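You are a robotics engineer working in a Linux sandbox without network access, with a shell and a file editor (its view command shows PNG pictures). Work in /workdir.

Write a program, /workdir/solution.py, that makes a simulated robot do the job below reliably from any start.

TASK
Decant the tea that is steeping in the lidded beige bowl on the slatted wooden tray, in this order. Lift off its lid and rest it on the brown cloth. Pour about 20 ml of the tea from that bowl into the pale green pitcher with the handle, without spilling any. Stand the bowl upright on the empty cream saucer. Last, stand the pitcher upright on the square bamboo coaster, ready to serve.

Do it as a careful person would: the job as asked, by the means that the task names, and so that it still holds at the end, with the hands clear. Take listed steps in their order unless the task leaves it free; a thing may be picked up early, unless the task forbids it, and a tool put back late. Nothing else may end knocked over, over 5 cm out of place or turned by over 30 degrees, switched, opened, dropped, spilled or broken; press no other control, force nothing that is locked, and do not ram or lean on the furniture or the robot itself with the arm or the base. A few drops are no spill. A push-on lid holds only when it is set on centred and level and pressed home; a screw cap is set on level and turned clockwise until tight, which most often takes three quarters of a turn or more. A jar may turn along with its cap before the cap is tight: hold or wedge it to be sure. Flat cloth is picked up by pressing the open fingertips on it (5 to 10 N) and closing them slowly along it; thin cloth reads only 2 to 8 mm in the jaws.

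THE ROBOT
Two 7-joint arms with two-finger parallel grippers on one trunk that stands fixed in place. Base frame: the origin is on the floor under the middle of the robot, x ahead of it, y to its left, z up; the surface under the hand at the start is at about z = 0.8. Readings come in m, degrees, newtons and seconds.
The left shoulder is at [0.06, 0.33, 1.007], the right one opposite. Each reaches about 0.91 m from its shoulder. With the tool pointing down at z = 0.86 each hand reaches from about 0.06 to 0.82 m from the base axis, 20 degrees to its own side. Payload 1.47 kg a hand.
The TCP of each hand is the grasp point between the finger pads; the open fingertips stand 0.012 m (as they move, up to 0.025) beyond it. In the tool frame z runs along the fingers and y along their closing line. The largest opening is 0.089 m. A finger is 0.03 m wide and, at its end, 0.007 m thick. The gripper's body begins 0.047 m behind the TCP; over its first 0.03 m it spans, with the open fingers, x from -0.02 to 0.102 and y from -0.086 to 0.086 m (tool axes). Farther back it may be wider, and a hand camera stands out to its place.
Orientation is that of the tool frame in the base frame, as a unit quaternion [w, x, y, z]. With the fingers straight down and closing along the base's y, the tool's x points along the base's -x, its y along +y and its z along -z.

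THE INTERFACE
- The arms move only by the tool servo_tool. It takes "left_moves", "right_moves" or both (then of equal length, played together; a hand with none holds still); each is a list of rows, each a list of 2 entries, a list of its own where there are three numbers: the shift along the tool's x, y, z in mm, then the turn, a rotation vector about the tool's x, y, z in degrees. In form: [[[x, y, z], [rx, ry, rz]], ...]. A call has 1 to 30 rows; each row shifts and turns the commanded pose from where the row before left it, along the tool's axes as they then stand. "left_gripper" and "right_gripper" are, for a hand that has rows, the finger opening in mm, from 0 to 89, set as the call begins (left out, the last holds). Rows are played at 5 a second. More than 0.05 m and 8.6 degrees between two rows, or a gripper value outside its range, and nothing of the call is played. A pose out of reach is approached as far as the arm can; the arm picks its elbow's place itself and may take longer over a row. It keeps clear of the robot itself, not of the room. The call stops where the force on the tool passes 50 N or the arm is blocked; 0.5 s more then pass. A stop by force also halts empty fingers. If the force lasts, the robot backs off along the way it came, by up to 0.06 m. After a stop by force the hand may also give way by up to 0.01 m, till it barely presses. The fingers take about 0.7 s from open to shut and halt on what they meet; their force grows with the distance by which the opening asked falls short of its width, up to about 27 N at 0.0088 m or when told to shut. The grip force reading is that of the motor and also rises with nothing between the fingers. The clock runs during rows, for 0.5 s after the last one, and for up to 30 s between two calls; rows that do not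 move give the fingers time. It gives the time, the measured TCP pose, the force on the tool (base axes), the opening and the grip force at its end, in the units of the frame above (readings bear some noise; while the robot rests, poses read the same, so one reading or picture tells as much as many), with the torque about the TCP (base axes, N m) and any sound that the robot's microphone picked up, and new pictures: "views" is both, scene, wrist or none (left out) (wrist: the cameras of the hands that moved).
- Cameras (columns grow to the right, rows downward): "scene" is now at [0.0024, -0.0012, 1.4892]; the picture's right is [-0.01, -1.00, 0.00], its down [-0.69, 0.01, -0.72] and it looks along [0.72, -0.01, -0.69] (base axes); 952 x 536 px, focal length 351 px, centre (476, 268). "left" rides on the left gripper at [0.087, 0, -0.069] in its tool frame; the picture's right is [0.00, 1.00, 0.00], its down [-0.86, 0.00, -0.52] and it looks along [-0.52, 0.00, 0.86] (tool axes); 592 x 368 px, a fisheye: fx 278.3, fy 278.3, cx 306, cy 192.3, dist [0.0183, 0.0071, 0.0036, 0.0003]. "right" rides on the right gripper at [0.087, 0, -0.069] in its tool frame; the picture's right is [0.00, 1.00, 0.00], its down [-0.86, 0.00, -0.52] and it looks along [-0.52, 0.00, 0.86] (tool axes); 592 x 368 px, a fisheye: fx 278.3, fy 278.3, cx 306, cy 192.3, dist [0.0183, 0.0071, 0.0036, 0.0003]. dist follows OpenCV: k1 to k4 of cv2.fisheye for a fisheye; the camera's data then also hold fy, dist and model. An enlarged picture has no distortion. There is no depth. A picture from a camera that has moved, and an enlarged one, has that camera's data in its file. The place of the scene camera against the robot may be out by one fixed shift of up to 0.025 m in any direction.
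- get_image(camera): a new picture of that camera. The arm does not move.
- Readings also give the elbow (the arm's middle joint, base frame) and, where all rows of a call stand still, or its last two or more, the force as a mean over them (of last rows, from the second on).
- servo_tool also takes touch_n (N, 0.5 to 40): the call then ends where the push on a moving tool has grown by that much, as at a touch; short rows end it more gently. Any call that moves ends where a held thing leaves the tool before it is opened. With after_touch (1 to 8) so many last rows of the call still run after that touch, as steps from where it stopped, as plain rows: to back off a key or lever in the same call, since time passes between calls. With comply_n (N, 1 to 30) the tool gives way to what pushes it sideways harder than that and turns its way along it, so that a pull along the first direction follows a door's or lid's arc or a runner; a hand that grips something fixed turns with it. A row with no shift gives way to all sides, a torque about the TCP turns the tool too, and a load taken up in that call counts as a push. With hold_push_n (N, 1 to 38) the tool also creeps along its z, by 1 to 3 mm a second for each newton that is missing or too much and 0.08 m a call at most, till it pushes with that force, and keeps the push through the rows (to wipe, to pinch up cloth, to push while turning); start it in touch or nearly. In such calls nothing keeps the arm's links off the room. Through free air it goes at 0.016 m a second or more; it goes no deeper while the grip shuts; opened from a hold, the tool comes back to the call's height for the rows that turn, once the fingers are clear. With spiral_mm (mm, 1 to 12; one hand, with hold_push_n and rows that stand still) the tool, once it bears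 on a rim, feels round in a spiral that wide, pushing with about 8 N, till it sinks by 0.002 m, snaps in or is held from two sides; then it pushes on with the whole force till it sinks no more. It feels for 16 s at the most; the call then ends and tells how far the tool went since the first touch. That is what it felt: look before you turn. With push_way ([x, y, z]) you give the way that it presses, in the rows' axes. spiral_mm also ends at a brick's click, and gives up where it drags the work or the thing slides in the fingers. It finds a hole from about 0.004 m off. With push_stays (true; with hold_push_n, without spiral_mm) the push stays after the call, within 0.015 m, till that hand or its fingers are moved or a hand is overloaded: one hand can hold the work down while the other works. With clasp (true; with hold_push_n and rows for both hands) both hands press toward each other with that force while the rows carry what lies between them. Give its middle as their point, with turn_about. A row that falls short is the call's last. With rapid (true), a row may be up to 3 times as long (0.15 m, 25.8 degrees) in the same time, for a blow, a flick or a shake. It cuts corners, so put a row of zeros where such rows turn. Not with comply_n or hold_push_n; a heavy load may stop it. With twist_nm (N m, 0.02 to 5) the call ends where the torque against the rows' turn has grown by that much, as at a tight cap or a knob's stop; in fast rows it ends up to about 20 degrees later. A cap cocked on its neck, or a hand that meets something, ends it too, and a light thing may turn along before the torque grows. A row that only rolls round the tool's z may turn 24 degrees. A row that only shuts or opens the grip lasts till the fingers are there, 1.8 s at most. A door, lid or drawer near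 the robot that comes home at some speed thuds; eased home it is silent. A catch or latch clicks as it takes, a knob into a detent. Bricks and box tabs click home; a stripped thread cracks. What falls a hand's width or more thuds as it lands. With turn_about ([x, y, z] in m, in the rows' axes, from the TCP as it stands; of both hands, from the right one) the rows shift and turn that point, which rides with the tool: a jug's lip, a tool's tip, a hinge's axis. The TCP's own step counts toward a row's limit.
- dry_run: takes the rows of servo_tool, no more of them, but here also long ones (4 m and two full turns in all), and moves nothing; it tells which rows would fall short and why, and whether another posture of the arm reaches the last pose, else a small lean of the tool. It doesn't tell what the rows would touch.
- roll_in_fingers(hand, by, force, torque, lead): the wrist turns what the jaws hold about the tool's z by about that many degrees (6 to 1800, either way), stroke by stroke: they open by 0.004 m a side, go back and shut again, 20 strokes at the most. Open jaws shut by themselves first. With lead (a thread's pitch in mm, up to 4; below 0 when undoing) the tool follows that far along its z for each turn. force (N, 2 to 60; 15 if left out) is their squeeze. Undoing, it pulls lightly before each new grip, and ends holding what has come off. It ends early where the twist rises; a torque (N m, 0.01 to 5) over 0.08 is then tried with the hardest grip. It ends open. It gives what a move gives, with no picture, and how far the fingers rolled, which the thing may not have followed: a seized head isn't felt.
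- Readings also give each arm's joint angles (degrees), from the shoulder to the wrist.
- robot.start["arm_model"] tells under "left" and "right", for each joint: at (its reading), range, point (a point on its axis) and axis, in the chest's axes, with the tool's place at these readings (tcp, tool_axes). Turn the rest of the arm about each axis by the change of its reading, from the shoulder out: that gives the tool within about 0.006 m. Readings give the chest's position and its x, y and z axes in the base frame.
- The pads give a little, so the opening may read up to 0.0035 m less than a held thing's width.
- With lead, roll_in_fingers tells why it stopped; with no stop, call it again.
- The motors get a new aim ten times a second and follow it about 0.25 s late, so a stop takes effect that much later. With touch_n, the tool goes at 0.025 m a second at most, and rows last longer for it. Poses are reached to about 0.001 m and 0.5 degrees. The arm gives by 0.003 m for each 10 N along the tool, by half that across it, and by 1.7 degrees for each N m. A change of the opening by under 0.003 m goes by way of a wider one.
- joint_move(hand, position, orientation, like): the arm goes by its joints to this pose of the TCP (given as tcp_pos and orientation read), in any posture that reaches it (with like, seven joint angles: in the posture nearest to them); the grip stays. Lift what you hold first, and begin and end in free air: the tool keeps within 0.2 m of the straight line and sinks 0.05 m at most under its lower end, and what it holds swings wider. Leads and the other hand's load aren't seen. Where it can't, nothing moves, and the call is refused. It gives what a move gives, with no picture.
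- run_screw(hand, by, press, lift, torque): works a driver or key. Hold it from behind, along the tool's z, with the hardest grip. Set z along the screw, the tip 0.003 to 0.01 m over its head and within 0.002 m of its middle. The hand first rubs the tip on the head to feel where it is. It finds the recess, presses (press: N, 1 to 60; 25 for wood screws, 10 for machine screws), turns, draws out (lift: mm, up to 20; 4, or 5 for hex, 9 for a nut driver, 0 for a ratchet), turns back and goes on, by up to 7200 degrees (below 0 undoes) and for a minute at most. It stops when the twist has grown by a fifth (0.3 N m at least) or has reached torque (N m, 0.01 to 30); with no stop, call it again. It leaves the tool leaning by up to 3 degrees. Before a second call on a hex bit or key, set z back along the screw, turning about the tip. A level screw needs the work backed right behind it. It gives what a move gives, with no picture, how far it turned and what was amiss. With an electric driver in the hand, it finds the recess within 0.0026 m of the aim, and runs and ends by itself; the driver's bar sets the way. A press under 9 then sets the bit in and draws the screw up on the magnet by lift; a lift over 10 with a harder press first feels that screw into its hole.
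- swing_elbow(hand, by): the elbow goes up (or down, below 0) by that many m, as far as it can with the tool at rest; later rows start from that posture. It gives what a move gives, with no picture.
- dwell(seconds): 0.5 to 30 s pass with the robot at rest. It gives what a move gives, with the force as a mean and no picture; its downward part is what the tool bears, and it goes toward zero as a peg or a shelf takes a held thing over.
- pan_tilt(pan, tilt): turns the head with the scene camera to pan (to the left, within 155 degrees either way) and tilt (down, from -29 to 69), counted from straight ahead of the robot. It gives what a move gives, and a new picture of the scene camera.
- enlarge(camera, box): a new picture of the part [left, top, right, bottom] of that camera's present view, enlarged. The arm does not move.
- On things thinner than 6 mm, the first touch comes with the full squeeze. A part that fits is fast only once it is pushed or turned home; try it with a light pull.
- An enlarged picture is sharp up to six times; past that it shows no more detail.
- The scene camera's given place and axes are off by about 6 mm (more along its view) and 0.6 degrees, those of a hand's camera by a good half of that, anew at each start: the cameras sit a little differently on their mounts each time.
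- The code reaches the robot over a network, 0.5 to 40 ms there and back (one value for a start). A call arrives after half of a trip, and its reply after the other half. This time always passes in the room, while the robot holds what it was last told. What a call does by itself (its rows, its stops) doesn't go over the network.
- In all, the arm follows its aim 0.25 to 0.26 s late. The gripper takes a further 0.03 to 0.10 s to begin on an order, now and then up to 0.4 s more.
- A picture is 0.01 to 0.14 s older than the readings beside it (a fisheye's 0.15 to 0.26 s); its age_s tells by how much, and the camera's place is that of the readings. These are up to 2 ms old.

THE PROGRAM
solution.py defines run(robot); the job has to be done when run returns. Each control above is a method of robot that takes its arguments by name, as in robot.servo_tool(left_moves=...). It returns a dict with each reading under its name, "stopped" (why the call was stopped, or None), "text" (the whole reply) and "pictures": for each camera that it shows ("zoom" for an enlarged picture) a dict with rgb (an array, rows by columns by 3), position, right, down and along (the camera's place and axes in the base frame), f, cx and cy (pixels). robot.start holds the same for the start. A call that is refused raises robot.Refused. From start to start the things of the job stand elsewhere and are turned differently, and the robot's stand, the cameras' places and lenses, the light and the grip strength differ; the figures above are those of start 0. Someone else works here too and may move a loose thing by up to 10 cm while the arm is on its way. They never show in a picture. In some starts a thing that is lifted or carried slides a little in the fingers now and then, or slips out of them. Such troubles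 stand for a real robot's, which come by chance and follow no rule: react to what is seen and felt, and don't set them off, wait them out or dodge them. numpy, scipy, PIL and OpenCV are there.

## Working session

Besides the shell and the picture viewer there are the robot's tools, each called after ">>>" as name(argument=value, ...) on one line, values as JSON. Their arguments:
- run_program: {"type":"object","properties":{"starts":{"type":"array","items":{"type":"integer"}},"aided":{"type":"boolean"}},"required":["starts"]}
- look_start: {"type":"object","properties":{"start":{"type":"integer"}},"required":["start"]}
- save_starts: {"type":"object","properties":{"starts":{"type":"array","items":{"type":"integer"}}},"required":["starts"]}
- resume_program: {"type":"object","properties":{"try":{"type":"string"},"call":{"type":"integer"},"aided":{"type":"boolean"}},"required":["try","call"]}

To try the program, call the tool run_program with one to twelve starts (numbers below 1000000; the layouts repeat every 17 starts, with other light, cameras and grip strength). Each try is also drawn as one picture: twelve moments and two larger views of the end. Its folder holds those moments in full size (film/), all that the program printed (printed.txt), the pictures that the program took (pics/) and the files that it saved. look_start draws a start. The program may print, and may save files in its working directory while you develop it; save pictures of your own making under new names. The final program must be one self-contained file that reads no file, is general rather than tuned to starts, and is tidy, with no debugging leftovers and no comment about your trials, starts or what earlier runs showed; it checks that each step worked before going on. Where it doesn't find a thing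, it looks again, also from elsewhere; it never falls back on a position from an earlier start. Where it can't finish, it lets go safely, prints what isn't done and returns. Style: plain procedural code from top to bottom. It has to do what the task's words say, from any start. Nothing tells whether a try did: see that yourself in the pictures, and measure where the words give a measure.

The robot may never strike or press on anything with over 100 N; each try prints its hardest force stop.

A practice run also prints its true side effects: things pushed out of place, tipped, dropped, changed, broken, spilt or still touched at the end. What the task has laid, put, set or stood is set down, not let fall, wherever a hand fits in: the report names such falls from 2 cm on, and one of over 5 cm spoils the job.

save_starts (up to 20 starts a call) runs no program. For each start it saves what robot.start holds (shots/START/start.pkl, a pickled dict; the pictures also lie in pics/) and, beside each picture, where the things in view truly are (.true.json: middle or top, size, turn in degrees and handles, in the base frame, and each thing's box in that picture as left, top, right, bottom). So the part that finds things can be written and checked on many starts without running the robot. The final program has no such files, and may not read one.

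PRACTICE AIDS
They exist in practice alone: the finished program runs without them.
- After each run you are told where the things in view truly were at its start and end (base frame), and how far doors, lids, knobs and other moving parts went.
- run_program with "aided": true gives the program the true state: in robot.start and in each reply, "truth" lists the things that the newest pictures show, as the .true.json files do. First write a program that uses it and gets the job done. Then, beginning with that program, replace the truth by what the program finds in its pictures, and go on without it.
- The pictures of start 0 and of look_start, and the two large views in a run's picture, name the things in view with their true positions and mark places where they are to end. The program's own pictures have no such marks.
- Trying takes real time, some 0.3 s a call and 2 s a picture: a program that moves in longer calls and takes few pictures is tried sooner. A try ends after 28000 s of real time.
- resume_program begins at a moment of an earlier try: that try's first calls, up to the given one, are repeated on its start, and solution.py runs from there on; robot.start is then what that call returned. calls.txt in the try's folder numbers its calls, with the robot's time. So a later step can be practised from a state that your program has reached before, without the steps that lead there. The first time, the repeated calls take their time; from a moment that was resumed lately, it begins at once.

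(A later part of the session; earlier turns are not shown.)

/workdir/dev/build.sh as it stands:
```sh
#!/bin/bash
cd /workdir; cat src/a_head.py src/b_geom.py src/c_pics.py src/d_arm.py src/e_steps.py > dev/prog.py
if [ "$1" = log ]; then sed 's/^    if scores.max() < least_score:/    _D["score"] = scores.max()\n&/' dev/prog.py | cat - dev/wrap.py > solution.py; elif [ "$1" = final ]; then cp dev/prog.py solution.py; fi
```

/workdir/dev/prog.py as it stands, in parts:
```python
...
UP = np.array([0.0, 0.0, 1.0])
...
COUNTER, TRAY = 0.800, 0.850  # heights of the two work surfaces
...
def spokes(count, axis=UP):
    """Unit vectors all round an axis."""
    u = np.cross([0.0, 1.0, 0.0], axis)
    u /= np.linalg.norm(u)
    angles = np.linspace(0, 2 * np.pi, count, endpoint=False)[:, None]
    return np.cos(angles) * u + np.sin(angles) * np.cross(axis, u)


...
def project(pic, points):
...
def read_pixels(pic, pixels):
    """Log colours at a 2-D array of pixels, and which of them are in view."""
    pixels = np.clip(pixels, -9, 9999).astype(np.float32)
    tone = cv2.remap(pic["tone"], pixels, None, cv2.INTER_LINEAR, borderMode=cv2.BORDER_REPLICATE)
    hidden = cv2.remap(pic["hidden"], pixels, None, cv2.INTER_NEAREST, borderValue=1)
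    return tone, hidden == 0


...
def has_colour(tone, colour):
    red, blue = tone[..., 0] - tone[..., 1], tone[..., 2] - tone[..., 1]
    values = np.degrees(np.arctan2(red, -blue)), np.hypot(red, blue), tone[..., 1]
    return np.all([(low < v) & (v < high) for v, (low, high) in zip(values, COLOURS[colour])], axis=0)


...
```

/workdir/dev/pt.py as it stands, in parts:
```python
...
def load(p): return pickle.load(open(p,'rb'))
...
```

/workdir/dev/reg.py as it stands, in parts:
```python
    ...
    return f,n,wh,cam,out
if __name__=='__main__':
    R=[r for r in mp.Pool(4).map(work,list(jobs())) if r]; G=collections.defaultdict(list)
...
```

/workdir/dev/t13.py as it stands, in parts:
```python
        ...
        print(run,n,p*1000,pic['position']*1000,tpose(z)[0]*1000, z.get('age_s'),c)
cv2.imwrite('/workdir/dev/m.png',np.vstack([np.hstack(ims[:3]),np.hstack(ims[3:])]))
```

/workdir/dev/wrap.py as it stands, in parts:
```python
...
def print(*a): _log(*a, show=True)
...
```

>>> run_program(starts=[0,4,8,13], aided=true)

```text
start 0: the program ran to its end; ended at 441 s after 230 calls; force stops 0; side effects: gaiwan tipped; spilled 6 ml or g; spilled 6 ml, and the words allow no drop; something was spilt; picture: runs/048_start0/film.png
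truly, at the start (base frame, m): gaiwan lid middle [0.674, -0.177, 0.909], turned -90.0 degrees; tea cloth middle [0.563, 0.282, 0.803]; gaiwan bowl middle [0.674, -0.177, 0.878], turned -90.0 degrees; tea pitcher middle [0.37, -0.004, 0.837], turned 112.0 degrees; gaiwan saucer middle [0.756, -0.153, 0.857], turned -90.0 degrees; bamboo coaster middle [0.407, -0.232, 0.804], turned 33.0 degrees; tea cup middle [0.61, -0.005, 0.866], turned -90.0 degrees; third tassel lock tip middle [0.536, -0.176, 0.842], turned to 0.1 degrees (shut -80.0, open 80.0); second tassel lock tip middle [0.537, -0.169, 0.843], turned to 0.1 degrees (shut -80.0, open 80.0); fourth tassel lock tip middle [0.538, -0.184, 0.842], turned to 0.0 degrees (shut -80.0, open 80.0); fifth tassel lock tip middle [0.538, -0.191, 0.84], turned to 0.0 degrees (shut -80.0, open 80.0); first tassel lock tip middle [0.535, -0.161, 0.841], turned to 1.1 degrees (shut -80.0, open 80.0); fourth tassel lock middle [0.568, -0.187, 0.858], turned to -0.1 degrees (shut -80.0, open 80.0); third tassel lock middle [0.568, -0.182, 0.858], turned to -0.1 degrees (shut -80.0, open 80.0); fifth tassel lock middle [0.568, -0.191, 0.857], turned to -0.1 degrees (shut -80.0, open 80.0); second tassel lock middle [0.569, -0.178, 0.858], turned to -0.1 degrees (shut -80.0, open 80.0)
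truly, at the end (base frame, m): gaiwan lid middle [0.722, -0.256, 0.864], turned -102.0 degrees; tea cloth middle [0.563, 0.282, 0.803]; gaiwan bowl middle [0.694, -0.2, 0.88], turned -115.0 degrees; tea pitcher middle [0.37, -0.004, 0.837], turned 112.0 degrees; gaiwan saucer middle [0.756, -0.152, 0.857], turned -90.0 degrees; bamboo coaster middle [0.407, -0.232, 0.804], turned 33.0 degrees; fifth tassel lock middle [0.568, -0.191, 0.857], turned to -1.3 degrees (shut -80.0, open 80.0); fourth tassel lock middle [0.568, -0.187, 0.858], turned to -1.4 degrees (shut -80.0, open 80.0); third tassel lock middle [0.568, -0.182, 0.858], turned to -1.4 degrees (shut -80.0, open 80.0); tea scale tare button middle [0.502, 0.515, 0.819], slid to -0.0 (shut 0.0, open 0.002); second tassel lock middle [0.569, -0.178, 0.858], turned to -1.3 degrees (shut -80.0, open 80.0); tassel middle [0.595, -0.189, 0.858], turned to 0.9 degrees (shut -70.0, open 70.0); fifth tassel lock tip middle [0.537, -0.191, 0.841], turned to -0.2 degrees (shut -80.0, open 80.0); first tassel lock middle [0.569, -0.173, 0.857], turned to -1.3 degrees (shut -80.0, open 80.0); fourth tassel lock tip middle [0.538, -0.184, 0.842], turned to -0.2 degrees (shut -80.0, open 80.0); tea spoon middle [0.56, 0.43, 0.807], turned -4.0 degrees
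truly, parts that move: third tassel lock tip turns from -80 (shut) to 80 (open) degrees: 0.1 at the start, 0.1 to 0.3 on the way, 0.3 at the end; second tassel lock tip turns from -80 (shut) to 80 (open) degrees: 0.1 at the start, 0.1 to 0.5 on the way, 0.5 at the end; fourth tassel lock tip turns from -80 (shut) to 80 (open) degrees: 0 at the start, -0.2 to 0 on the way, -0.2 at the end; fifth tassel lock tip turns from -80 (shut) to 80 (open) degrees: 0 at the start, -0.2 to 0 on the way, -0.2 at the end; first tassel lock tip turns from -80 (shut) to 80 (open) degrees: 1.1 at the start, 1.1 to 1.9 on the way, 1.9 at the end; fourth tassel lock turns from -80 (shut) to 80 (open) degrees: -0.1 at the start, -1.4 to -0.1 on the way, -1.4 at the end; third tassel lock turns from -80 (shut) to 80 (open) degrees: -0.1 at the start, -1.4 to -0.1 on the way, -1.4 at the end; fifth tassel lock turns from -80 (shut) to 80 (open) degrees: -0.1 at the start, -1.3 to -0.1 on the way, -1.3 at the end
26 DROP 0.180
60 fallen [0.627, -0.069, 0.894] 0 [0. 0. 1.]
114 DROP 0.130
146 fallen [0.642, -0.108, 0.906] 21 [-0.16  0.32  0.93]
203 DROP 0.232
234 fallen [0.607, -0.05, 0.881] 37 [-0.12 -0.59  0.8 ]
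291 DROP 0.091
324 fallen [0.664, -0.152, 0.918] 0 [0. 0. 1.]
379 DROP 0.056
410 fallen [0.677, -0.18, 0.909] 57 [ 0.43 -0.72  0.54]
417 rest_lid: the fingers met something on their way to the lid
418 MOVED bowl [0.674, -0.177, 0.878] [0.68, -0.188, 0.883] 23
421 MOVED bowl [0.68, -0.188, 0.883] [0.694, -0.2, 0.88] 56
434 fallen [0.722, -0.256, 0.864] 161 [ 0.1   0.31 -0.95]

start 4: the program ran to its end; ended at 471 s after 248 calls; force stops 0; side effects: gaiwan tipped; spilled 8 ml or g; spilled 8 ml, and the words allow no drop; something was spilt; picture: runs/048_start4/film.png
truly, at the start (base frame, m): gaiwan lid middle [0.674, -0.227, 0.909], turned -90.0 degrees; tea cloth middle [0.563, 0.232, 0.803]; gaiwan bowl middle [0.674, -0.227, 0.878], turned -90.0 degrees; tea pitcher middle [0.291, 0.133, 0.837], turned -107.0 degrees; gaiwan saucer middle [0.756, -0.203, 0.857], turned -90.0 degrees; bamboo coaster middle [0.426, -0.178, 0.804], turned 30.0 degrees; tea cup middle [0.61, -0.055, 0.866], turned -90.0 degrees
truly, at the end (base frame, m): gaiwan lid middle [0.717, -0.29, 0.874], turned -88.0 degrees; tea cloth middle [0.563, 0.232, 0.803]; gaiwan bowl middle [0.694, -0.251, 0.88], turned -124.0 degrees; tea pitcher middle [0.291, 0.133, 0.837], turned -107.0 degrees; gaiwan saucer middle [0.756, -0.203, 0.857], turned -90.0 degrees; bamboo coaster middle [0.426, -0.178, 0.804], turned 30.0 degrees; fifth tassel lock middle [0.568, -0.241, 0.857], turned to -1.3 degrees (shut -80.0, open 80.0); fourth tassel lock middle [0.568, -0.237, 0.858], turned to -1.4 degrees (shut -80.0, open 80.0); third tassel lock middle [0.568, -0.232, 0.858], turned to -1.4 degrees (shut -80.0, open 80.0); second tassel lock middle [0.569,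 -0.228, 0.858], turned to -1.3 degrees (shut -80.0, open 80.0); tassel middle [0.595, -0.239, 0.858], turned to 0.9 degrees (shut -70.0, open 70.0); first tassel lock middle [0.569, -0.223, 0.857], turned to -1.3 degrees (shut -80.0, open 80.0); fifth tassel lock tip middle [0.537, -0.241, 0.841], turned to -0.3 degrees (shut -80.0, open 80.0); fourth tassel lock tip middle [0.538, -0.233, 0.842], turned to -0.4 degrees (shut -80.0, open 80.0); tea scale tare button middle [0.502, 0.465, 0.819], slid to -0.0 (shut 0.0, open 0.002); third tassel lock tip middle [0.536, -0.226, 0.842], turned to 0.8 degrees (shut -80.0, open 80.0)
truly, parts that move: tea scale tare button slides from 0 (shut) to 2 (open) mm: -0 at the start, -0 to -0 on the way, -0 at the end; fifth tassel lock turns from -80 (shut) to 80 (open) degrees: -0.1 at the start, -1.3 to -0.1 on the way, -1.3 at the end; fourth tassel lock turns from -80 (shut) to 80 (open) degrees: -0.1 at the start, -1.4 to -0.1 on the way, -1.4 at the end; third tassel lock turns from -80 (shut) to 80 (open) degrees: -0.1 at the start, -1.4 to -0.1 on the way, -1.4 at the end; second tassel lock turns from -80 (shut) to 80 (open) degrees: -0.1 at the start, -1.3 to -0.1 on the way, -1.3 at the end; tassel turns from -70 (shut) to 70 (open) degrees: 0 at the start, 0 to 0.9 on the way, 0.9 at the end; first tassel lock turns from -80 (shut) to 80 (open) degrees: -0.1 at the start, -1.3 to -0.1 on the way, -1.3 at the end; fifth tassel lock tip turns from -80 (shut) to 80 (open) degrees: 0 at the start, -0.3 to 0 on the way, -0.3 at the end
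27 DROP 0.205
62 fallen [0.625, -0.101, 0.881] 36 [ 0.14 -0.57  0.81]
120 DROP 0.155
151 fallen [0.635, -0.116, 0.881] 38 [0.   0.62 0.79]
157 rest_lid: the fingers met something on their way to the lid
176 fallen [0.635, -0.116, 0.881] 38 [0.   0.62 0.79]
233 DROP 0.262
266 fallen [0.57, -0.079, 0.882] 30 [-0.42 -0.28  0.87]
322 DROP 0.106
354 fallen [0.64, -0.171, 0.901] 36 [-0.26  0.53  0.81]
409 DROP 0.071
442 fallen [0.676, -0.23, 0.909] 54 [ 0.51 -0.63  0.59]
448 rest_lid: the fingers met something on their way to the lid
449 MOVED bowl [0.674, -0.226, 0.878] [0.68, -0.236, 0.883] 22
452 MOVED bowl [0.68, -0.236, 0.883] [0.694, -0.251, 0.88] 58
465 fallen [0.717, -0.29, 0.874] 129 [-0.67  0.4  -0.63]

start 8: the program ran to its end; ended at 465 s after 246 calls; force stops 0; side effects: gaiwan tipped; spilled 24 ml or g; spilled 24 ml, and the words allow no drop; something was spilt; picture: runs/048_start8/film.png
truly, at the start (base frame, m): gaiwan lid middle [0.724, -0.227, 0.909], turned -90.0 degrees; tea cloth middle [0.613, 0.232, 0.803]; gaiwan bowl middle [0.724, -0.227, 0.878], turned -90.0 degrees; tea pitcher middle [0.34, -0.031, 0.837], turned 138.0 degrees; gaiwan saucer middle [0.806, -0.203, 0.857], turned -90.0 degrees; bamboo coaster middle [0.438, -0.292, 0.804], turned 92.0 degrees; third tassel lock tip middle [0.586, -0.226, 0.842], turned to 0.1 degrees (shut -80.0, open 80.0); fifth tassel lock tip middle [0.588, -0.241, 0.84], turned to 0.0 degrees (shut -80.0, open 80.0); fourth tassel lock tip middle [0.588, -0.234, 0.842], turned to 0.0 degrees (shut -80.0, open 80.0); second tassel lock tip middle [0.587, -0.219, 0.843], turned to 0.1 degrees (shut -80.0, open 80.0); first tassel lock tip middle [0.585, -0.211, 0.841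], turned to 1.1 degrees (shut -80.0, open 80.0); fourth tassel lock middle [0.618, -0.237, 0.858], turned to -0.1 degrees (shut -80.0, open 80.0); fifth tassel lock middle [0.618, -0.241, 0.857], turned to -0.1 degrees (shut -80.0, open 80.0); third tassel lock middle [0.618, -0.232, 0.858], turned to -0.1 degrees (shut -80.0, open 80.0); first tassel lock middle [0.619, -0.223, 0.857], turned to -0.1 degrees (shut -80.0, open 80.0); tassel middle [0.645, -0.239, 0.858], turned to 0.0 degrees (shut -70.0, open 70.0)
truly, at the end (base frame, m): gaiwan lid middle [0.73, -0.312, 0.865], turned -155.0 degrees; tea cloth middle [0.613, 0.232, 0.803]; gaiwan bowl middle [0.73, -0.261, 0.884], turned -118.0 degrees; tea pitcher middle [0.34, -0.031, 0.837], turned 138.0 degrees; gaiwan saucer middle [0.806, -0.203, 0.857], turned -90.0 degrees; bamboo coaster middle [0.438, -0.292, 0.804], turned 92.0 degrees; fifth tassel lock middle [0.618, -0.241, 0.857], turned to -1.8 degrees (shut -80.0, open 80.0); fourth tassel lock middle [0.618, -0.237, 0.858], turned to -1.7 degrees (shut -80.0, open 80.0); third tassel lock middle [0.618, -0.232, 0.858], turned to -1.4 degrees (shut -80.0, open 80.0); tea scale tare button middle [0.552, 0.465, 0.819], slid to -0.0 (shut 0.0, open 0.002); second tassel lock middle [0.619, -0.228, 0.858], turned to -1.1 degrees (shut -80.0, open 80.0); fifth tassel lock tip middle [0.588, -0.241, 0.841], turned to -0.3 degrees (shut -80.0, open 80.0); fourth tassel lock tip middle [0.588, -0.234, 0.842], turned to -0.4 degrees (shut -80.0, open 80.0); first tassel lock middle [0.619, -0.224, 0.857], turned to -0.8 degrees (shut -80.0, open 80.0); third tassel lock tip middle [0.586, -0.226, 0.842], turned to 1.0 degrees (shut -80.0, open 80.0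); tassel middle [0.645, -0.24, 0.858], turned to 0.1 degrees (shut -70.0, open 70.0)
truly, parts that move: third tassel lock tip turns from -80 (shut) to 80 (open) degrees: 0.1 at the start, 0.1 to 1 on the way, 1 at the end; fifth tassel lock tip turns from -80 (shut) to 80 (open) degrees: 0 at the start, -0.3 to 0 on the way, -0.3 at the end; fourth tassel lock tip turns from -80 (shut) to 80 (open) degrees: 0 at the start, -0.4 to 0 on the way, -0.4 at the end; second tassel lock tip turns from -80 (shut) to 80 (open) degrees: 0.1 at the start, 0.1 to 0.5 on the way, 0.5 at the end; first tassel lock tip turns from -80 (shut) to 80 (open) degrees: 1.1 at the start, 1.1 to 2 on the way, 2 at the end; fourth tassel lock turns from -80 (shut) to 80 (open) degrees: -0.1 at the start, -1.7 to -0.1 on the way, -1.7 at the end; fifth tassel lock turns from -80 (shut) to 80 (open) degrees: -0.1 at the start, -1.9 to -0.1 on the way, -1.8 at the end; third tassel lock turns from -80 (shut) to 80 (open) degrees: -0.1 at the start, -1.4 to -0.1 on the way, -1.4 at the end
28 DROP 0.200
62 fallen [0.668, -0.095, 0.894] 0 [0. 0. 1.]
117 DROP 0.150
149 fallen [0.685, -0.109, 0.879] 33 [0.   0.54 0.84]
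154 rest_lid: the fingers met something on their way to the lid
171 fallen [0.685, -0.109, 0.879] 33 [0.   0.54 0.84]
228 DROP 0.256
259 fallen [0.623, -0.007, 0.884] 34 [-0.45  0.34  0.83]
314 DROP 0.103
346 fallen [0.687, -0.167, 0.901] 33 [-0.24  0.49  0.84]
403 DROP 0.068
435 fallen [0.725, -0.228, 0.909] 55 [ 0.3  -0.76  0.57]
441 rest_lid: the fingers met something on their way to the lid
443 MOVED bowl [0.723, -0.225, 0.878] [0.725, -0.238, 0.883] 24
446 MOVED bowl [0.725, -0.238, 0.883] [0.73, -0.261, 0.884] 67
459 fallen [0.73, -0.312, 0.865] 148 [-0.13  0.51 -0.85]

start 13: the program ran to its end; ended at 663 s after 329 calls; force stops 0; side effects: none; picture: runs/048_start13/film.png
truly, at the start (base frame, m): gaiwan lid middle [0.674, -0.127, 0.909], turned -90.0 degrees; tea cloth middle [0.563, 0.332, 0.803]; gaiwan bowl middle [0.674, -0.127, 0.878], turned -90.0 degrees; tea pitcher middle [0.332, -0.075, 0.837], turned 67.0 degrees; gaiwan saucer middle [0.756, -0.103, 0.857], turned -90.0 degrees; bamboo coaster middle [0.295, -0.279, 0.804], turned 92.0 degrees; tea cup middle [0.61, 0.045, 0.866], turned -90.0 degrees; fifth tassel lock tip middle [0.538, -0.141, 0.84], turned to 0.0 degrees (shut -80.0, open 80.0); third tassel lock tip middle [0.536, -0.126, 0.842], turned to 0.1 degrees (shut -80.0, open 80.0); fourth tassel lock tip middle [0.539, -0.134, 0.842], turned to 0.0 degrees (shut -80.0, open 80.0); second tassel lock tip middle [0.537, -0.119, 0.843], turned to 0.1 degrees (shut -80.0, open 80.0); fifth tassel lock middle [0.568, -0.141, 0.857], turned to -0.1 degrees (shut -80.0, open 80.0); fourth tassel lock middle [0.568, -0.137, 0.858], turned to -0.1 degrees (shut -80.0, open 80.0); first tassel lock tip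 middle [0.535, -0.111, 0.841], turned to 1.1 degrees (shut -80.0, open 80.0); third tassel lock middle [0.568, -0.132, 0.858], turned to -0.1 degrees (shut -80.0, open 80.0); first tassel lock middle [0.569, -0.123, 0.857], turned to -0.1 degrees (shut -80.0, open 80.0)
truly, at the end (base frame, m): gaiwan lid middle [0.563, 0.331, 0.816], turned 143.0 degrees; tea cloth middle [0.563, 0.332, 0.803]; gaiwan bowl middle [0.675, -0.126, 0.878], turned -91.0 degrees; tea pitcher middle [0.332, -0.075, 0.837], turned 67.0 degrees; gaiwan saucer middle [0.756, -0.103, 0.857], turned -90.0 degrees; bamboo coaster middle [0.295, -0.279, 0.804], turned 92.0 degrees; filigree pendant middle [0.542, -0.476, 0.801], turned -52.0 degrees; tea spoon middle [0.56, 0.48, 0.807], turned -4.0 degrees; tea scale tare button middle [0.502, 0.565, 0.819], slid to -0.0 (shut 0.0, open 0.002); yellow paper sheet middle [0.585, -0.47, 0.8]; fifth tassel lock middle [0.568, -0.141, 0.857], turned to -1.3 degrees (shut -80.0, open 80.0); fourth tassel lock middle [0.568, -0.137, 0.858], turned to -1.4 degrees (shut -80.0, open 80.0); burgundy satin cord middle [0.592, -0.478, 0.802]; third tassel lock middle [0.568, -0.132, 0.858], turned to -1.4 degrees (shut -80.0, open 80.0)
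truly, parts that move: fifth tassel lock tip turns from -80 (shut) to 80 (open) degrees: 0 at the start, 0 to 0 on the way, 0 at the end; third tassel lock tip turns from -80 (shut) to 80 (open) degrees: 0.1 at the start, 0.1 to 0.6 on the way, 0.6 at the end; fourth tassel lock tip turns from -80 (shut) to 80 (open) degrees: 0 at the start, 0 to 0 on the way, 0 at the end; second tassel lock tip turns from -80 (shut) to 80 (open) degrees: 0.1 at the start, 0.1 to 0.6 on the way, 0.6 at the end; fifth tassel lock turns from -80 (shut) to 80 (open) degrees: -0.1 at the start, -1.3 to -0.1 on the way, -1.3 at the end; fourth tassel lock turns from -80 (shut) to 80 (open) degrees: -0.1 at the start, -1.4 to -0.1 on the way, -1.4 at the end; first tassel lock tip turns from -80 (shut) to 80 (open) degrees: 1.1 at the start, 1.1 to 2.2 on the way, 2.2 at the end; third tassel lock turns from -80 (shut) to 80 (open) degrees: -0.1 at the start, -1.4 to -0.1 on the way, -1.4 at the end
25 DROP 0.170
81 fallen [0.649, -0.012, 0.88] 34 [0.14 0.54 0.83]
148 DROP 0.120
192 fallen [0.64, -0.07, 0.901] 36 [-0.35  0.47  0.81]
262 DROP 0.220
302 fallen [0.627, -0.004, 0.88] 34 [ 0.25 -0.5   0.83]
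368 DROP 0.085
410 fallen [0.664, -0.104, 0.918] 0 [0. 0. 1.]
477 DROP 0.050
517 fallen [0.674, -0.126, 0.909] 3 [ 0.   -0.05  1.  ]
583 DROP 0.280
626 fallen [0.593, 0.09, 0.883] 31 [-0.12  0.5   0.86]
```

```bash
cd /workdir; dev/build.sh none; cat > dev/sv.py <<'E'
import sys,glob,pickle; sys.path.insert(0,'dev')
from prog import *
def truth(t):
    d=np.subtract(t["handles"][0],t["centre"]); d[2]=0; a=np.radians(t["tilt"])
    up=np.cos(a)*UP+(np.sin(a)*d/np.linalg.norm(d) if d.any() else 0); up/=np.linalg.norm(up)
    return t["centre"]-0.009*up,up
def show(files,k=(0,1,2),cols=9,res=None):
    ims=[]
    for f in files:
        pics,near,b,t,pl=pickle.load(open(f,'rb')); m,up=truth(t)
        for i in k:
            p=pics[i]; c=project(p,m); S=1.8
            im=np.clip(np.exp(p['tone'])*110,0,255).astype(np.uint8)
            M=np.array([[S,0,100-S*c[0]],[0,S,100-S*c[1]]]); im=cv2.warpAffine(im,M,(200,200),flags=cv2.INTER_CUBIC)
            mm,uu=(m,up) if res is None else res[f]
            for r,h in ((0.037,0),(0.011,0.0205)):
                for q in project(p,mm+h*uu+r*spokes(12,uu)): cv2.circle(im,tuple(np.round(M@[*q,1]).astype(int).tolist()),1,(255,0,255),-1)
            cv2.putText(im,'%s %d'%(f[5:].replace('_start','s').replace('survey_','')[:-3],t['tilt']),(2,12),0,0.4,(255,255,0),1); ims.append(im)
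    while len(ims)%cols: ims.append(ims[0]*0)
    cv2.imwrite('dev/m.png',np.vstack([np.hstack(ims[i:i+cols]) for i in range(0,len(ims),cols)])[:,:,::-1])
if __name__=='__main__':
    F=sorted(glob.glob('runs/048*/survey*.pk')); print(len(F))
    F=[f for f in F if pickle.load(open(f,'rb'))[3]['tilt']<90]
    show(F[:5]+F[5:11][-3:]+F[-8:-1])
E
python dev/sv.py
```

```text
26
```

View /workdir/dev/m.png

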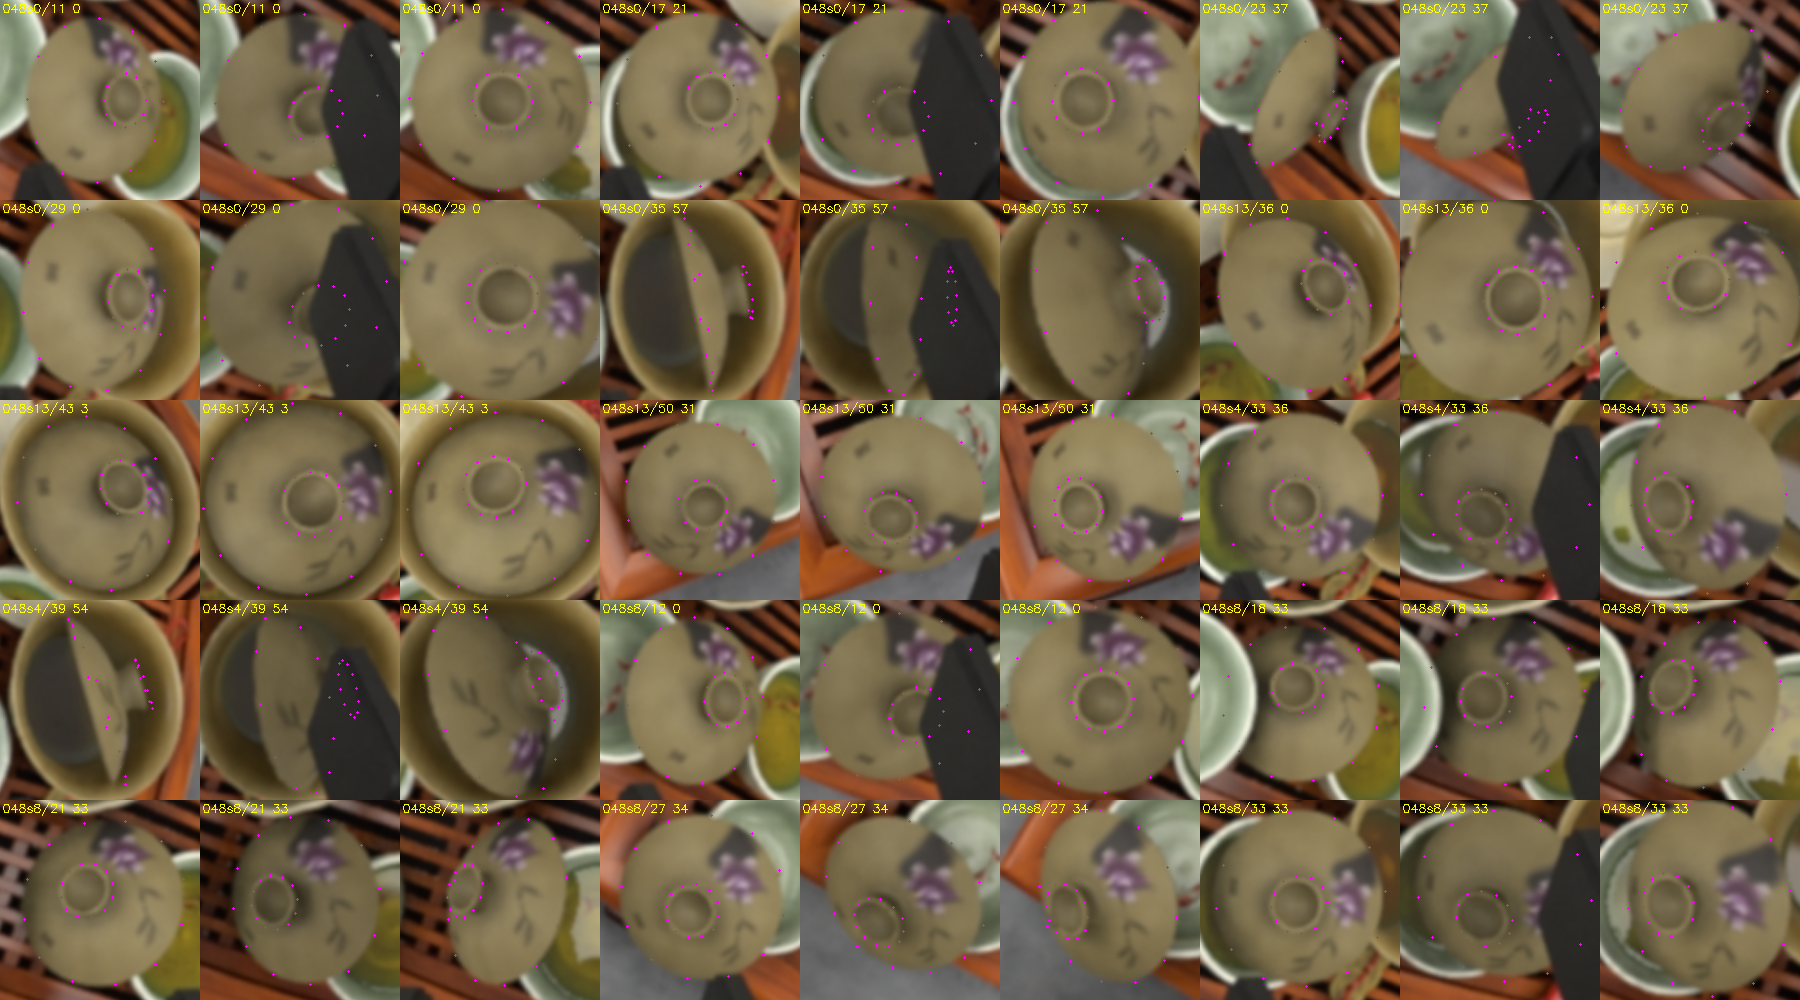

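```bash
cd /workdir; cat > dev/t23.py <<'E'
import sys,time; sys.path.insert(0,'dev')
from sv import *
from multiprocessing import Pool
def lid_scores(pics, middles, axes, parts=False):
    u = np.cross([0.0, 1.0, 0.0], axes); u /= np.linalg.norm(u, axis=1, keepdims=True)
    c, s, _ = spokes(20).T
    around = c[:, None] * u[:, None] + s[:, None] * np.cross(axes, u)[:, None]
    def tones(radius, height):
        points = (middles + height * axes)[:, None] + radius * around
        return np.array([read_pixels(pic, project(pic, points))[0] for pic in pics])
    inside, outside = tones(0.037-E, 0.001), tones(0.037+E, 0)
    edge = np.clip(abs(inside - outside).sum(-1) / 0.5, 0, 1) * has_colour(inside, "beige")
    hollow, ring, beside = (tones(radius, KH) for radius in (KR-0.003, KR, KR+0.003))
    knob = np.clip((ring - np.maximum(hollow, beside))[..., 1] / 0.08, 0, 1) * has_colour(ring, "beige") * has_colour(hollow, "beige")
    if parts: return edge.mean((0,2)), knob.mean((0,2))
    return (edge + knob).mean((0, 2)) / 2
E,KH,KR=0.002,0.020,0.0095
def evolve(pics,middles,axes,rng,rounds):
    for spread,keep in rounds:
        best=np.argsort(-lid_scores(pics,middles,axes))[:keep]; n=5000
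        pick=np.resize(best,n); noise=rng.normal(0,spread,(2,n,3)); noise[:,:keep]=0
        middles=middles[pick]+noise[0]; axes=axes[pick]+noise[1]/0.03; axes/=np.linalg.norm(axes,axis=1,keepdims=True)
    return middles[0],axes[0]
def one(f):
    pics,near,b,t,pl=pickle.load(open(f,'rb')); m,up=truth(t); rng=np.random.default_rng(0)
    mm,uu=evolve(pics,m[None],up[None],rng,[(0.001,1),(0.0005,30),(0.0003,10),(0,1)])
    return '%s tilt %3d  %s  d %s  dang %.0f'%(f[5:-3],t['tilt'],np.round(lid_scores(pics,mm[None],uu[None],True),2).ravel(),np.round((mm-m)*1000,1),np.degrees(np.arccos(uu@up)))
if __name__=='__main__':
    F=sorted(glob.glob('runs/04[78]*/survey*.pk'))
    pics,near,b,t,pl=pickle.load(open('runs/048_start8/survey_12.pk','rb')); m,up=truth(t); rng=np.random.default_rng(0)
    m,up=evolve(pics,m[None],up[None],rng,[(0.001,1),(0.0005,30),(0.0003,10),(0,1)])
    R=np.arange(0.004,0.015,0.0005)
    for p in pics: print(np.round(read_pixels(p,project(p,m+0.02*up+R[:,None,None]*spokes(40,up)))[0][...,1].mean(1),2))
    print('\n'.join(Pool().map(one,F)))
E
nproc; time python dev/t23.py
```

```text
2
[-0.04 -0.06 -0.08 -0.1  -0.11 -0.12 -0.12 -0.11 -0.08 -0.03  0.03  0.06
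  0.07  0.05  0.01 -0.04 -0.07 -0.09 -0.09 -0.08 -0.06 -0.05]
[-0.41 -0.44 -0.46 -0.48 -0.5  -0.51 -0.52 -0.52 -0.51 -0.48 -0.44 -0.4
 -0.37 -0.37 -0.38 -0.4  -0.43 -0.44 -0.43 -0.42 -0.41 -0.4 ]
[-0.11 -0.13 -0.14 -0.16 -0.18 -0.2  -0.21 -0.21 -0.17 -0.08  0.02  0.09
  0.11  0.08  0.04  0.02  0.01  0.01  0.02  0.03  0.04  0.04]
047_start0/survey_11 tilt   0  [0.67 0.31]  d [ 0.6  0.1 -0.8]  dang 4
047_start0/survey_16 tilt   0  [0.6  0.22]  d [ 1.2 -0.3 -2.9]  dang 2
047_start0/survey_20 tilt 141  [0.88 0.  ]  d [-0.1  1.7  3.5]  dang 3
047_start0/survey_23 tilt 141  [0.86 0.01]  d [0.1 1.4 1. ]  dang 4
047_start11/survey_12 tilt   0  [0.83 0.32]  d [ 0.7 -0.7 -1.7]  dang 2
047_start4/survey_12 tilt   0  [0.74 0.35]  d [ 0.2 -0.5 -1.9]  dang 2
047_start8/survey_12 tilt   0  [0.68 0.35]  d [-0.1  0.2 -0.8]  dang 3
047_start8/survey_17 tilt   0  [0.58 0.32]  d [1.6 0.5 0.3]  dang 4
047_start8/survey_21 tilt 180  [0.99 0.01]  d [0.  0.5 1.2]  dang 3
047_start8/survey_24 tilt 180  [1.   0.01]  d [ 0.3 -0.4 -0.2]  dang 5
048_start0/survey_11 tilt   0  [0.8  0.48]  d [ 0.4  0.2 -0.5]  dang 1
048_start0/survey_17 tilt  21  [0.75 0.58]  d [ 1.6 -0.3  0.6]  dang 4
048_start0/survey_23 tilt  37  [0.62 0.19]  d [-0.1  0.  -3.8]  dang 4
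048_start0/survey_29 tilt   0  [0.85 0.37]  d [ 1.6 -0.6 -2.4]  dang 0
048_start0/survey_35 tilt  57  [0.76 0.09]  d [-0.1  0.6 -4.5]  dang 2
048_start0/survey_38 tilt 161  [0.89 0.02]  d [ 2.  -1.2 -0.6]  dang 5
048_start13/survey_15 tilt  34  [0.8  0.72]  d [-1.  -1.1  0.5]  dang 3
048_start13/survey_22 tilt  36  [0.81 0.75]  d [-0.5 -1.   0.3]  dang 4
048_start13/survey_29 tilt  34  [0.8  0.55]  d [ 0.1  0.7 -0.6]  dang 4
048_start13/survey_36 tilt   0  [0.91 0.73]  d [-0.3 -0.4 -0.4]  dang 1
048_start13/survey_43 tilt   3  [0.98 0.76]  d [ 2.  -1.4 -0.6]  dang 5
048_start13/survey_50 tilt  31  [0.81 0.59]  d [ 0.1 -0.3  0.7]  dang 4
048_start4/survey_12 tilt  36  [0.66 0.27]  d [-1.1  1.5 -1.9]  dang 3
048_start4/survey_18 tilt  38  [0.81 0.77]  d [-0.6 -0.9 -0.6]  dang 2
048_start4/survey_21 tilt  38  [0.89 0.66]  d [-0.5 -1.1 -0.6]  dang 3
048_start4/survey_27 tilt  30  [0.57 0.35]  d [-0.1  1.7 -1.1]  dang 5
048_start4/survey_33 tilt  36  [0.8  0.72]  d [1.4 0.9 1.3]  dang 7
048_start4/survey_39 tilt  54  [0.68 0.13]  d [ 0.3 -0.3 -1. ]  dang 5
048_start4/survey_42 tilt 129  [0.83 0.02]  d [ 1.4 -0.6 -1.9]  dang 2
048_start8/survey_12 tilt   0  [0.77 0.6 ]  d [0.1 0.5 0.5]  dang 2
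048_start8/survey_18 tilt  33  [0.76 0.93]  d [-0.1  0.6 -0.4]  dang 2
048_start8/survey_21 tilt  33  [0.9  0.68]  d [ 0.5  0.5 -1. ]  dang 3
048_start8/survey_27 tilt  34  [0.82 0.49]  d [ 0.3  0.3 -1.9]  dang 3
048_start8/survey_33 tilt  33  [0.81 0.65]  d [ 1.   0.7 -1.1]  dang 3
048_start8/survey_39 tilt  55  [0.75 0.09]  d [ 1.3  2.3 -4.4]  dang 2
048_start8/survey_42 tilt 148  [0.71 0.  ]  d [-0.5 -0.4  2.5]  dang 1
real	0m22.562s
user	0m32.822s
sys	0m6.545s
```

```bash
cd /workdir; cat > dev/t24.py <<'E'
import sys,time; sys.path.insert(0,'dev')
from sv import *
from multiprocessing import Pool
def lid_scores(pics, middles, axes, parts=False):
    u = np.cross([0.0, 1.0, 0.0], axes); u /= np.linalg.norm(u, axis=1, keepdims=True)
    c, s, _ = spokes(16).T
    around = c[:, None] * u[:, None] + s[:, None] * np.cross(axes, u)[:, None]
    def tones(radius, height):
        points = (middles + height * axes)[:, None] + radius * around
        return np.array([read_pixels(pic, project(pic, points))[0] for pic in pics])
    dome, inside, outside = tones(0.029, 0.005), tones(0.035, 0.001), tones(0.039, 0)
    step = abs(inside - outside).sum(-1) - abs(inside - dome).sum(-1)
    edge = np.clip(step / 0.4, 0, 1) * has_colour(dome, "beige")
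    hollow, ring, beside = (tones(radius, 0.02) for radius in (0.007, 0.010, 0.013))
    knob = np.clip((ring - np.maximum(hollow, beside))[..., 1] / 0.08, 0, 1) * has_colour(ring, "beige") * has_colour(hollow, "beige")
    if parts: return edge.mean((0,2)), knob.mean((0,2))
    return (edge + knob).mean((0, 2)) / 2
def findit(pics,near,bowl,ban=None,seed=0):
    rng=np.random.default_rng(seed)
    middles=rng.uniform([*near[:2]-0.13,COUNTER],[*near[:2]+0.13,TRAY+0.07],(30000*4,3))
    middles=middles[(np.linalg.norm((middles-bowl)[:,:2],axis=1)>0.06)|(middles[:,2]>bowl[2]-0.01)]
    if ban is not None: middles=middles[np.linalg.norm(middles-ban,axis=1)>0.025]
    cov=np.concatenate([np.mean([has_colour(read_pixels(p,project(p,part[:,None]+0.015*spokes(6)))[0],'beige') for p in pics],(0,2)) for part in np.array_split(middles,5)])
    middles=np.resize(middles[np.argsort(-cov)[:6000]],(30000,3))
    axes=UP+rng.normal(0,0.7,(30000,3))*[1,1,0]
    for spread,keep in (0.003,1000),(0.002,600),(0.0015,300),(0.001,100),(0.0007,30),(0.0004,10),(0,1):
        axes/=np.linalg.norm(axes,axis=1,keepdims=True)
        sc=lid_scores(pics,middles,axes)
        if ban is not None: sc*=np.linalg.norm(middles-ban,axis=1)>0.02
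        best=np.argsort(-sc)[:keep]; n=10*keep+1000
        pick=np.resize(best,n); noise=rng.normal(0,spread,(2,n,3)); noise[:,:keep]=0
        middles=middles[pick]+noise[0]; axes=axes[pick]+noise[1]/0.03
    return middles[0],axes[0]
def one(f):
    pics,near,b,t,pl=pickle.load(open(f,'rb')); m,up=truth(t); t0=time.process_time()
    mm,uu=findit(pics,near,b); dt=time.process_time()-t0; m2,u2=findit(pics,near,b,m)
    return '%s tilt %3d  %s  knob d %s  dang %.0f | false %s %.0fs'%(f[5:-3],t['tilt'],np.round(lid_scores(pics,mm[None],uu[None],True),2).ravel(),np.round((mm+0.015*uu-m-0.015*up)*1000),np.degrees(np.arccos(uu@up)),np.round(lid_scores(pics,m2[None],u2[None],True),2).ravel(),dt)
if __name__=='__main__':
    F=sorted(glob.glob('runs/048*/survey*.pk'))+sorted(glob.glob('runs/047_start[08]/survey*.pk'))
    print('\n'.join(Pool().map(one,F)))
E
time OMP_NUM_THREADS=1 python dev/t24.py
```

```text
048_start0/survey_11 tilt   0  [0.7  0.53]  knob d [0. 0. 0.]  dang 3 | false [0.51 0.23] 4s
048_start0/survey_17 tilt  21  [0.72 0.53]  knob d [-0. -0. -0.]  dang 4 | false [0.54 0.2 ] 4s
048_start0/survey_23 tilt  37  [0.6  0.23]  knob d [ 0. -1. -3.]  dang 2 | false [0.58 0.  ] 4s
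048_start0/survey_29 tilt   0  [0.69 0.4 ]  knob d [ 1. -1. -3.]  dang 4 | false [0.51 0.09] 4s
048_start0/survey_35 tilt  57  [0.61 0.17]  knob d [ 1. -3. 13.]  dang 30 | false [0.48 0.24] 4s
048_start0/survey_38 tilt 161  [0.8  0.01]  knob d [ -0. -12.  25.]  dang 177 | false [0.54 0.1 ] 4s
048_start13/survey_15 tilt  34  [0.66 0.72]  knob d [-0. -1. -0.]  dang 7 | false [0.59 0.2 ] 4s
048_start13/survey_22 tilt  36  [0.56 0.77]  knob d [-0. -0. -1.]  dang 3 | false [0.65 0.1 ] 4s
048_start13/survey_29 tilt  34  [0.81 0.44]  knob d [-0.  0. -2.]  dang 4 | false [0.42 0.27] 4s
048_start13/survey_36 tilt   0  [0.83 0.71]  knob d [-0. -0. -1.]  dang 3 | false [0.69 0.04] 4s
048_start13/survey_43 tilt   3  [0.64 0.6 ]  knob d [ 0. -1.  2.]  dang 13 | false [0.7  0.13] 4s
048_start13/survey_50 tilt  31  [0.7  0.66]  knob d [-1. -0.  1.]  dang 3 | false [0.52 0.14] 5s
048_start4/survey_12 tilt  36  [0.66 0.27]  knob d [-0.  1. -3.]  dang 2 | false [0.58 0.  ] 5s
048_start4/survey_18 tilt  38  [0.72 0.76]  knob d [-0. -1. -1.]  dang 3 | false [0.5  0.28] 4s
048_start4/survey_21 tilt  38  [0.79 0.67]  knob d [-0. -1. -0.]  dang 4 | false [0.56 0.25] 4s
048_start4/survey_27 tilt  30  [0.44 0.31]  knob d [-0.  1. -2.]  dang 5 | false [0.32 0.18] 4s
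048_start4/survey_33 tilt  36  [0.64 0.78]  knob d [-1.  0. -0.]  dang 4 | false [0.61 0.14] 5s
048_start4/survey_39 tilt  54  [0.69 0.17]  knob d [ 1. -2. 15.]  dang 29 | false [0.57 0.15] 5s
048_start4/survey_42 tilt 129  [0.49 0.19]  knob d [-15.  35.  35.]  dang 120 | false [0.45 0.19] 4s
048_start8/survey_12 tilt   0  [0.7  0.69]  knob d [ 0. -0. -0.]  dang 3 | false [0.48 0.28] 4s
048_start8/survey_18 tilt  33  [0.71 0.89]  knob d [ 0.  1. -0.]  dang 3 | false [0.57 0.27] 5s
048_start8/survey_21 tilt  33  [0.82 0.72]  knob d [ 0.  1. -0.]  dang 3 | false [0.47 0.34] 4s
048_start8/survey_27 tilt  34  [0.71 0.52]  knob d [-0.  1. -2.]  dang 3 | false [0.19 0.45] 4s
048_start8/survey_33 tilt  33  [0.65 0.7 ]  knob d [ 0.  1. -0.]  dang 5 | false [0.61 0.18] 4s
048_start8/survey_39 tilt  55  [0.67 0.17]  knob d [ 0. -2. 16.]  dang 30 | false [0.38 0.33] 5s
048_start8/survey_42 tilt 148  [0.62 0.03]  knob d [-8. 49. 53.]  dang 123 | false [0.54 0.12] 4s
047_start0/survey_11 tilt   0  [0.18 0.36]  knob d [1. 0. 2.]  dang 3 | false [0.27 0.19] 5s
047_start0/survey_16 tilt   0  [0.16 0.28]  knob d [0. 0. 2.]  dang 5 | false [0.12 0.22] 5s
047_start0/survey_20 tilt 141  [0.64 0.01]  knob d [15. 13. 23.]  dang 176 | false [0.47 0.17] 5s
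047_start0/survey_23 tilt 141  [0.65 0.01]  knob d [15. 13. 21.]  dang 177 | false [0.25 0.17] 5s
047_start8/survey_12 tilt   0  [0.34 0.4 ]  knob d [0. 0. 1.]  dang 1 | false [0.18 0.19] 4s
047_start8/survey_17 tilt   0  [0.21 0.34]  knob d [ 0.  2. -0.]  dang 6 | false [0.14 0.21] 5s
047_start8/survey_21 tilt 180  [0.81 0.  ]  knob d [-0.  1. 30.]  dang 178 | false [0.41 0.17] 4s
047_start8/survey_24 tilt 180  [0.79 0.  ]  knob d [-1.  2. 31.]  dang 175 | false [0.54 0.01] 4s
real	2m49.949s
user	4m33.855s
sys	0m26.891s
```

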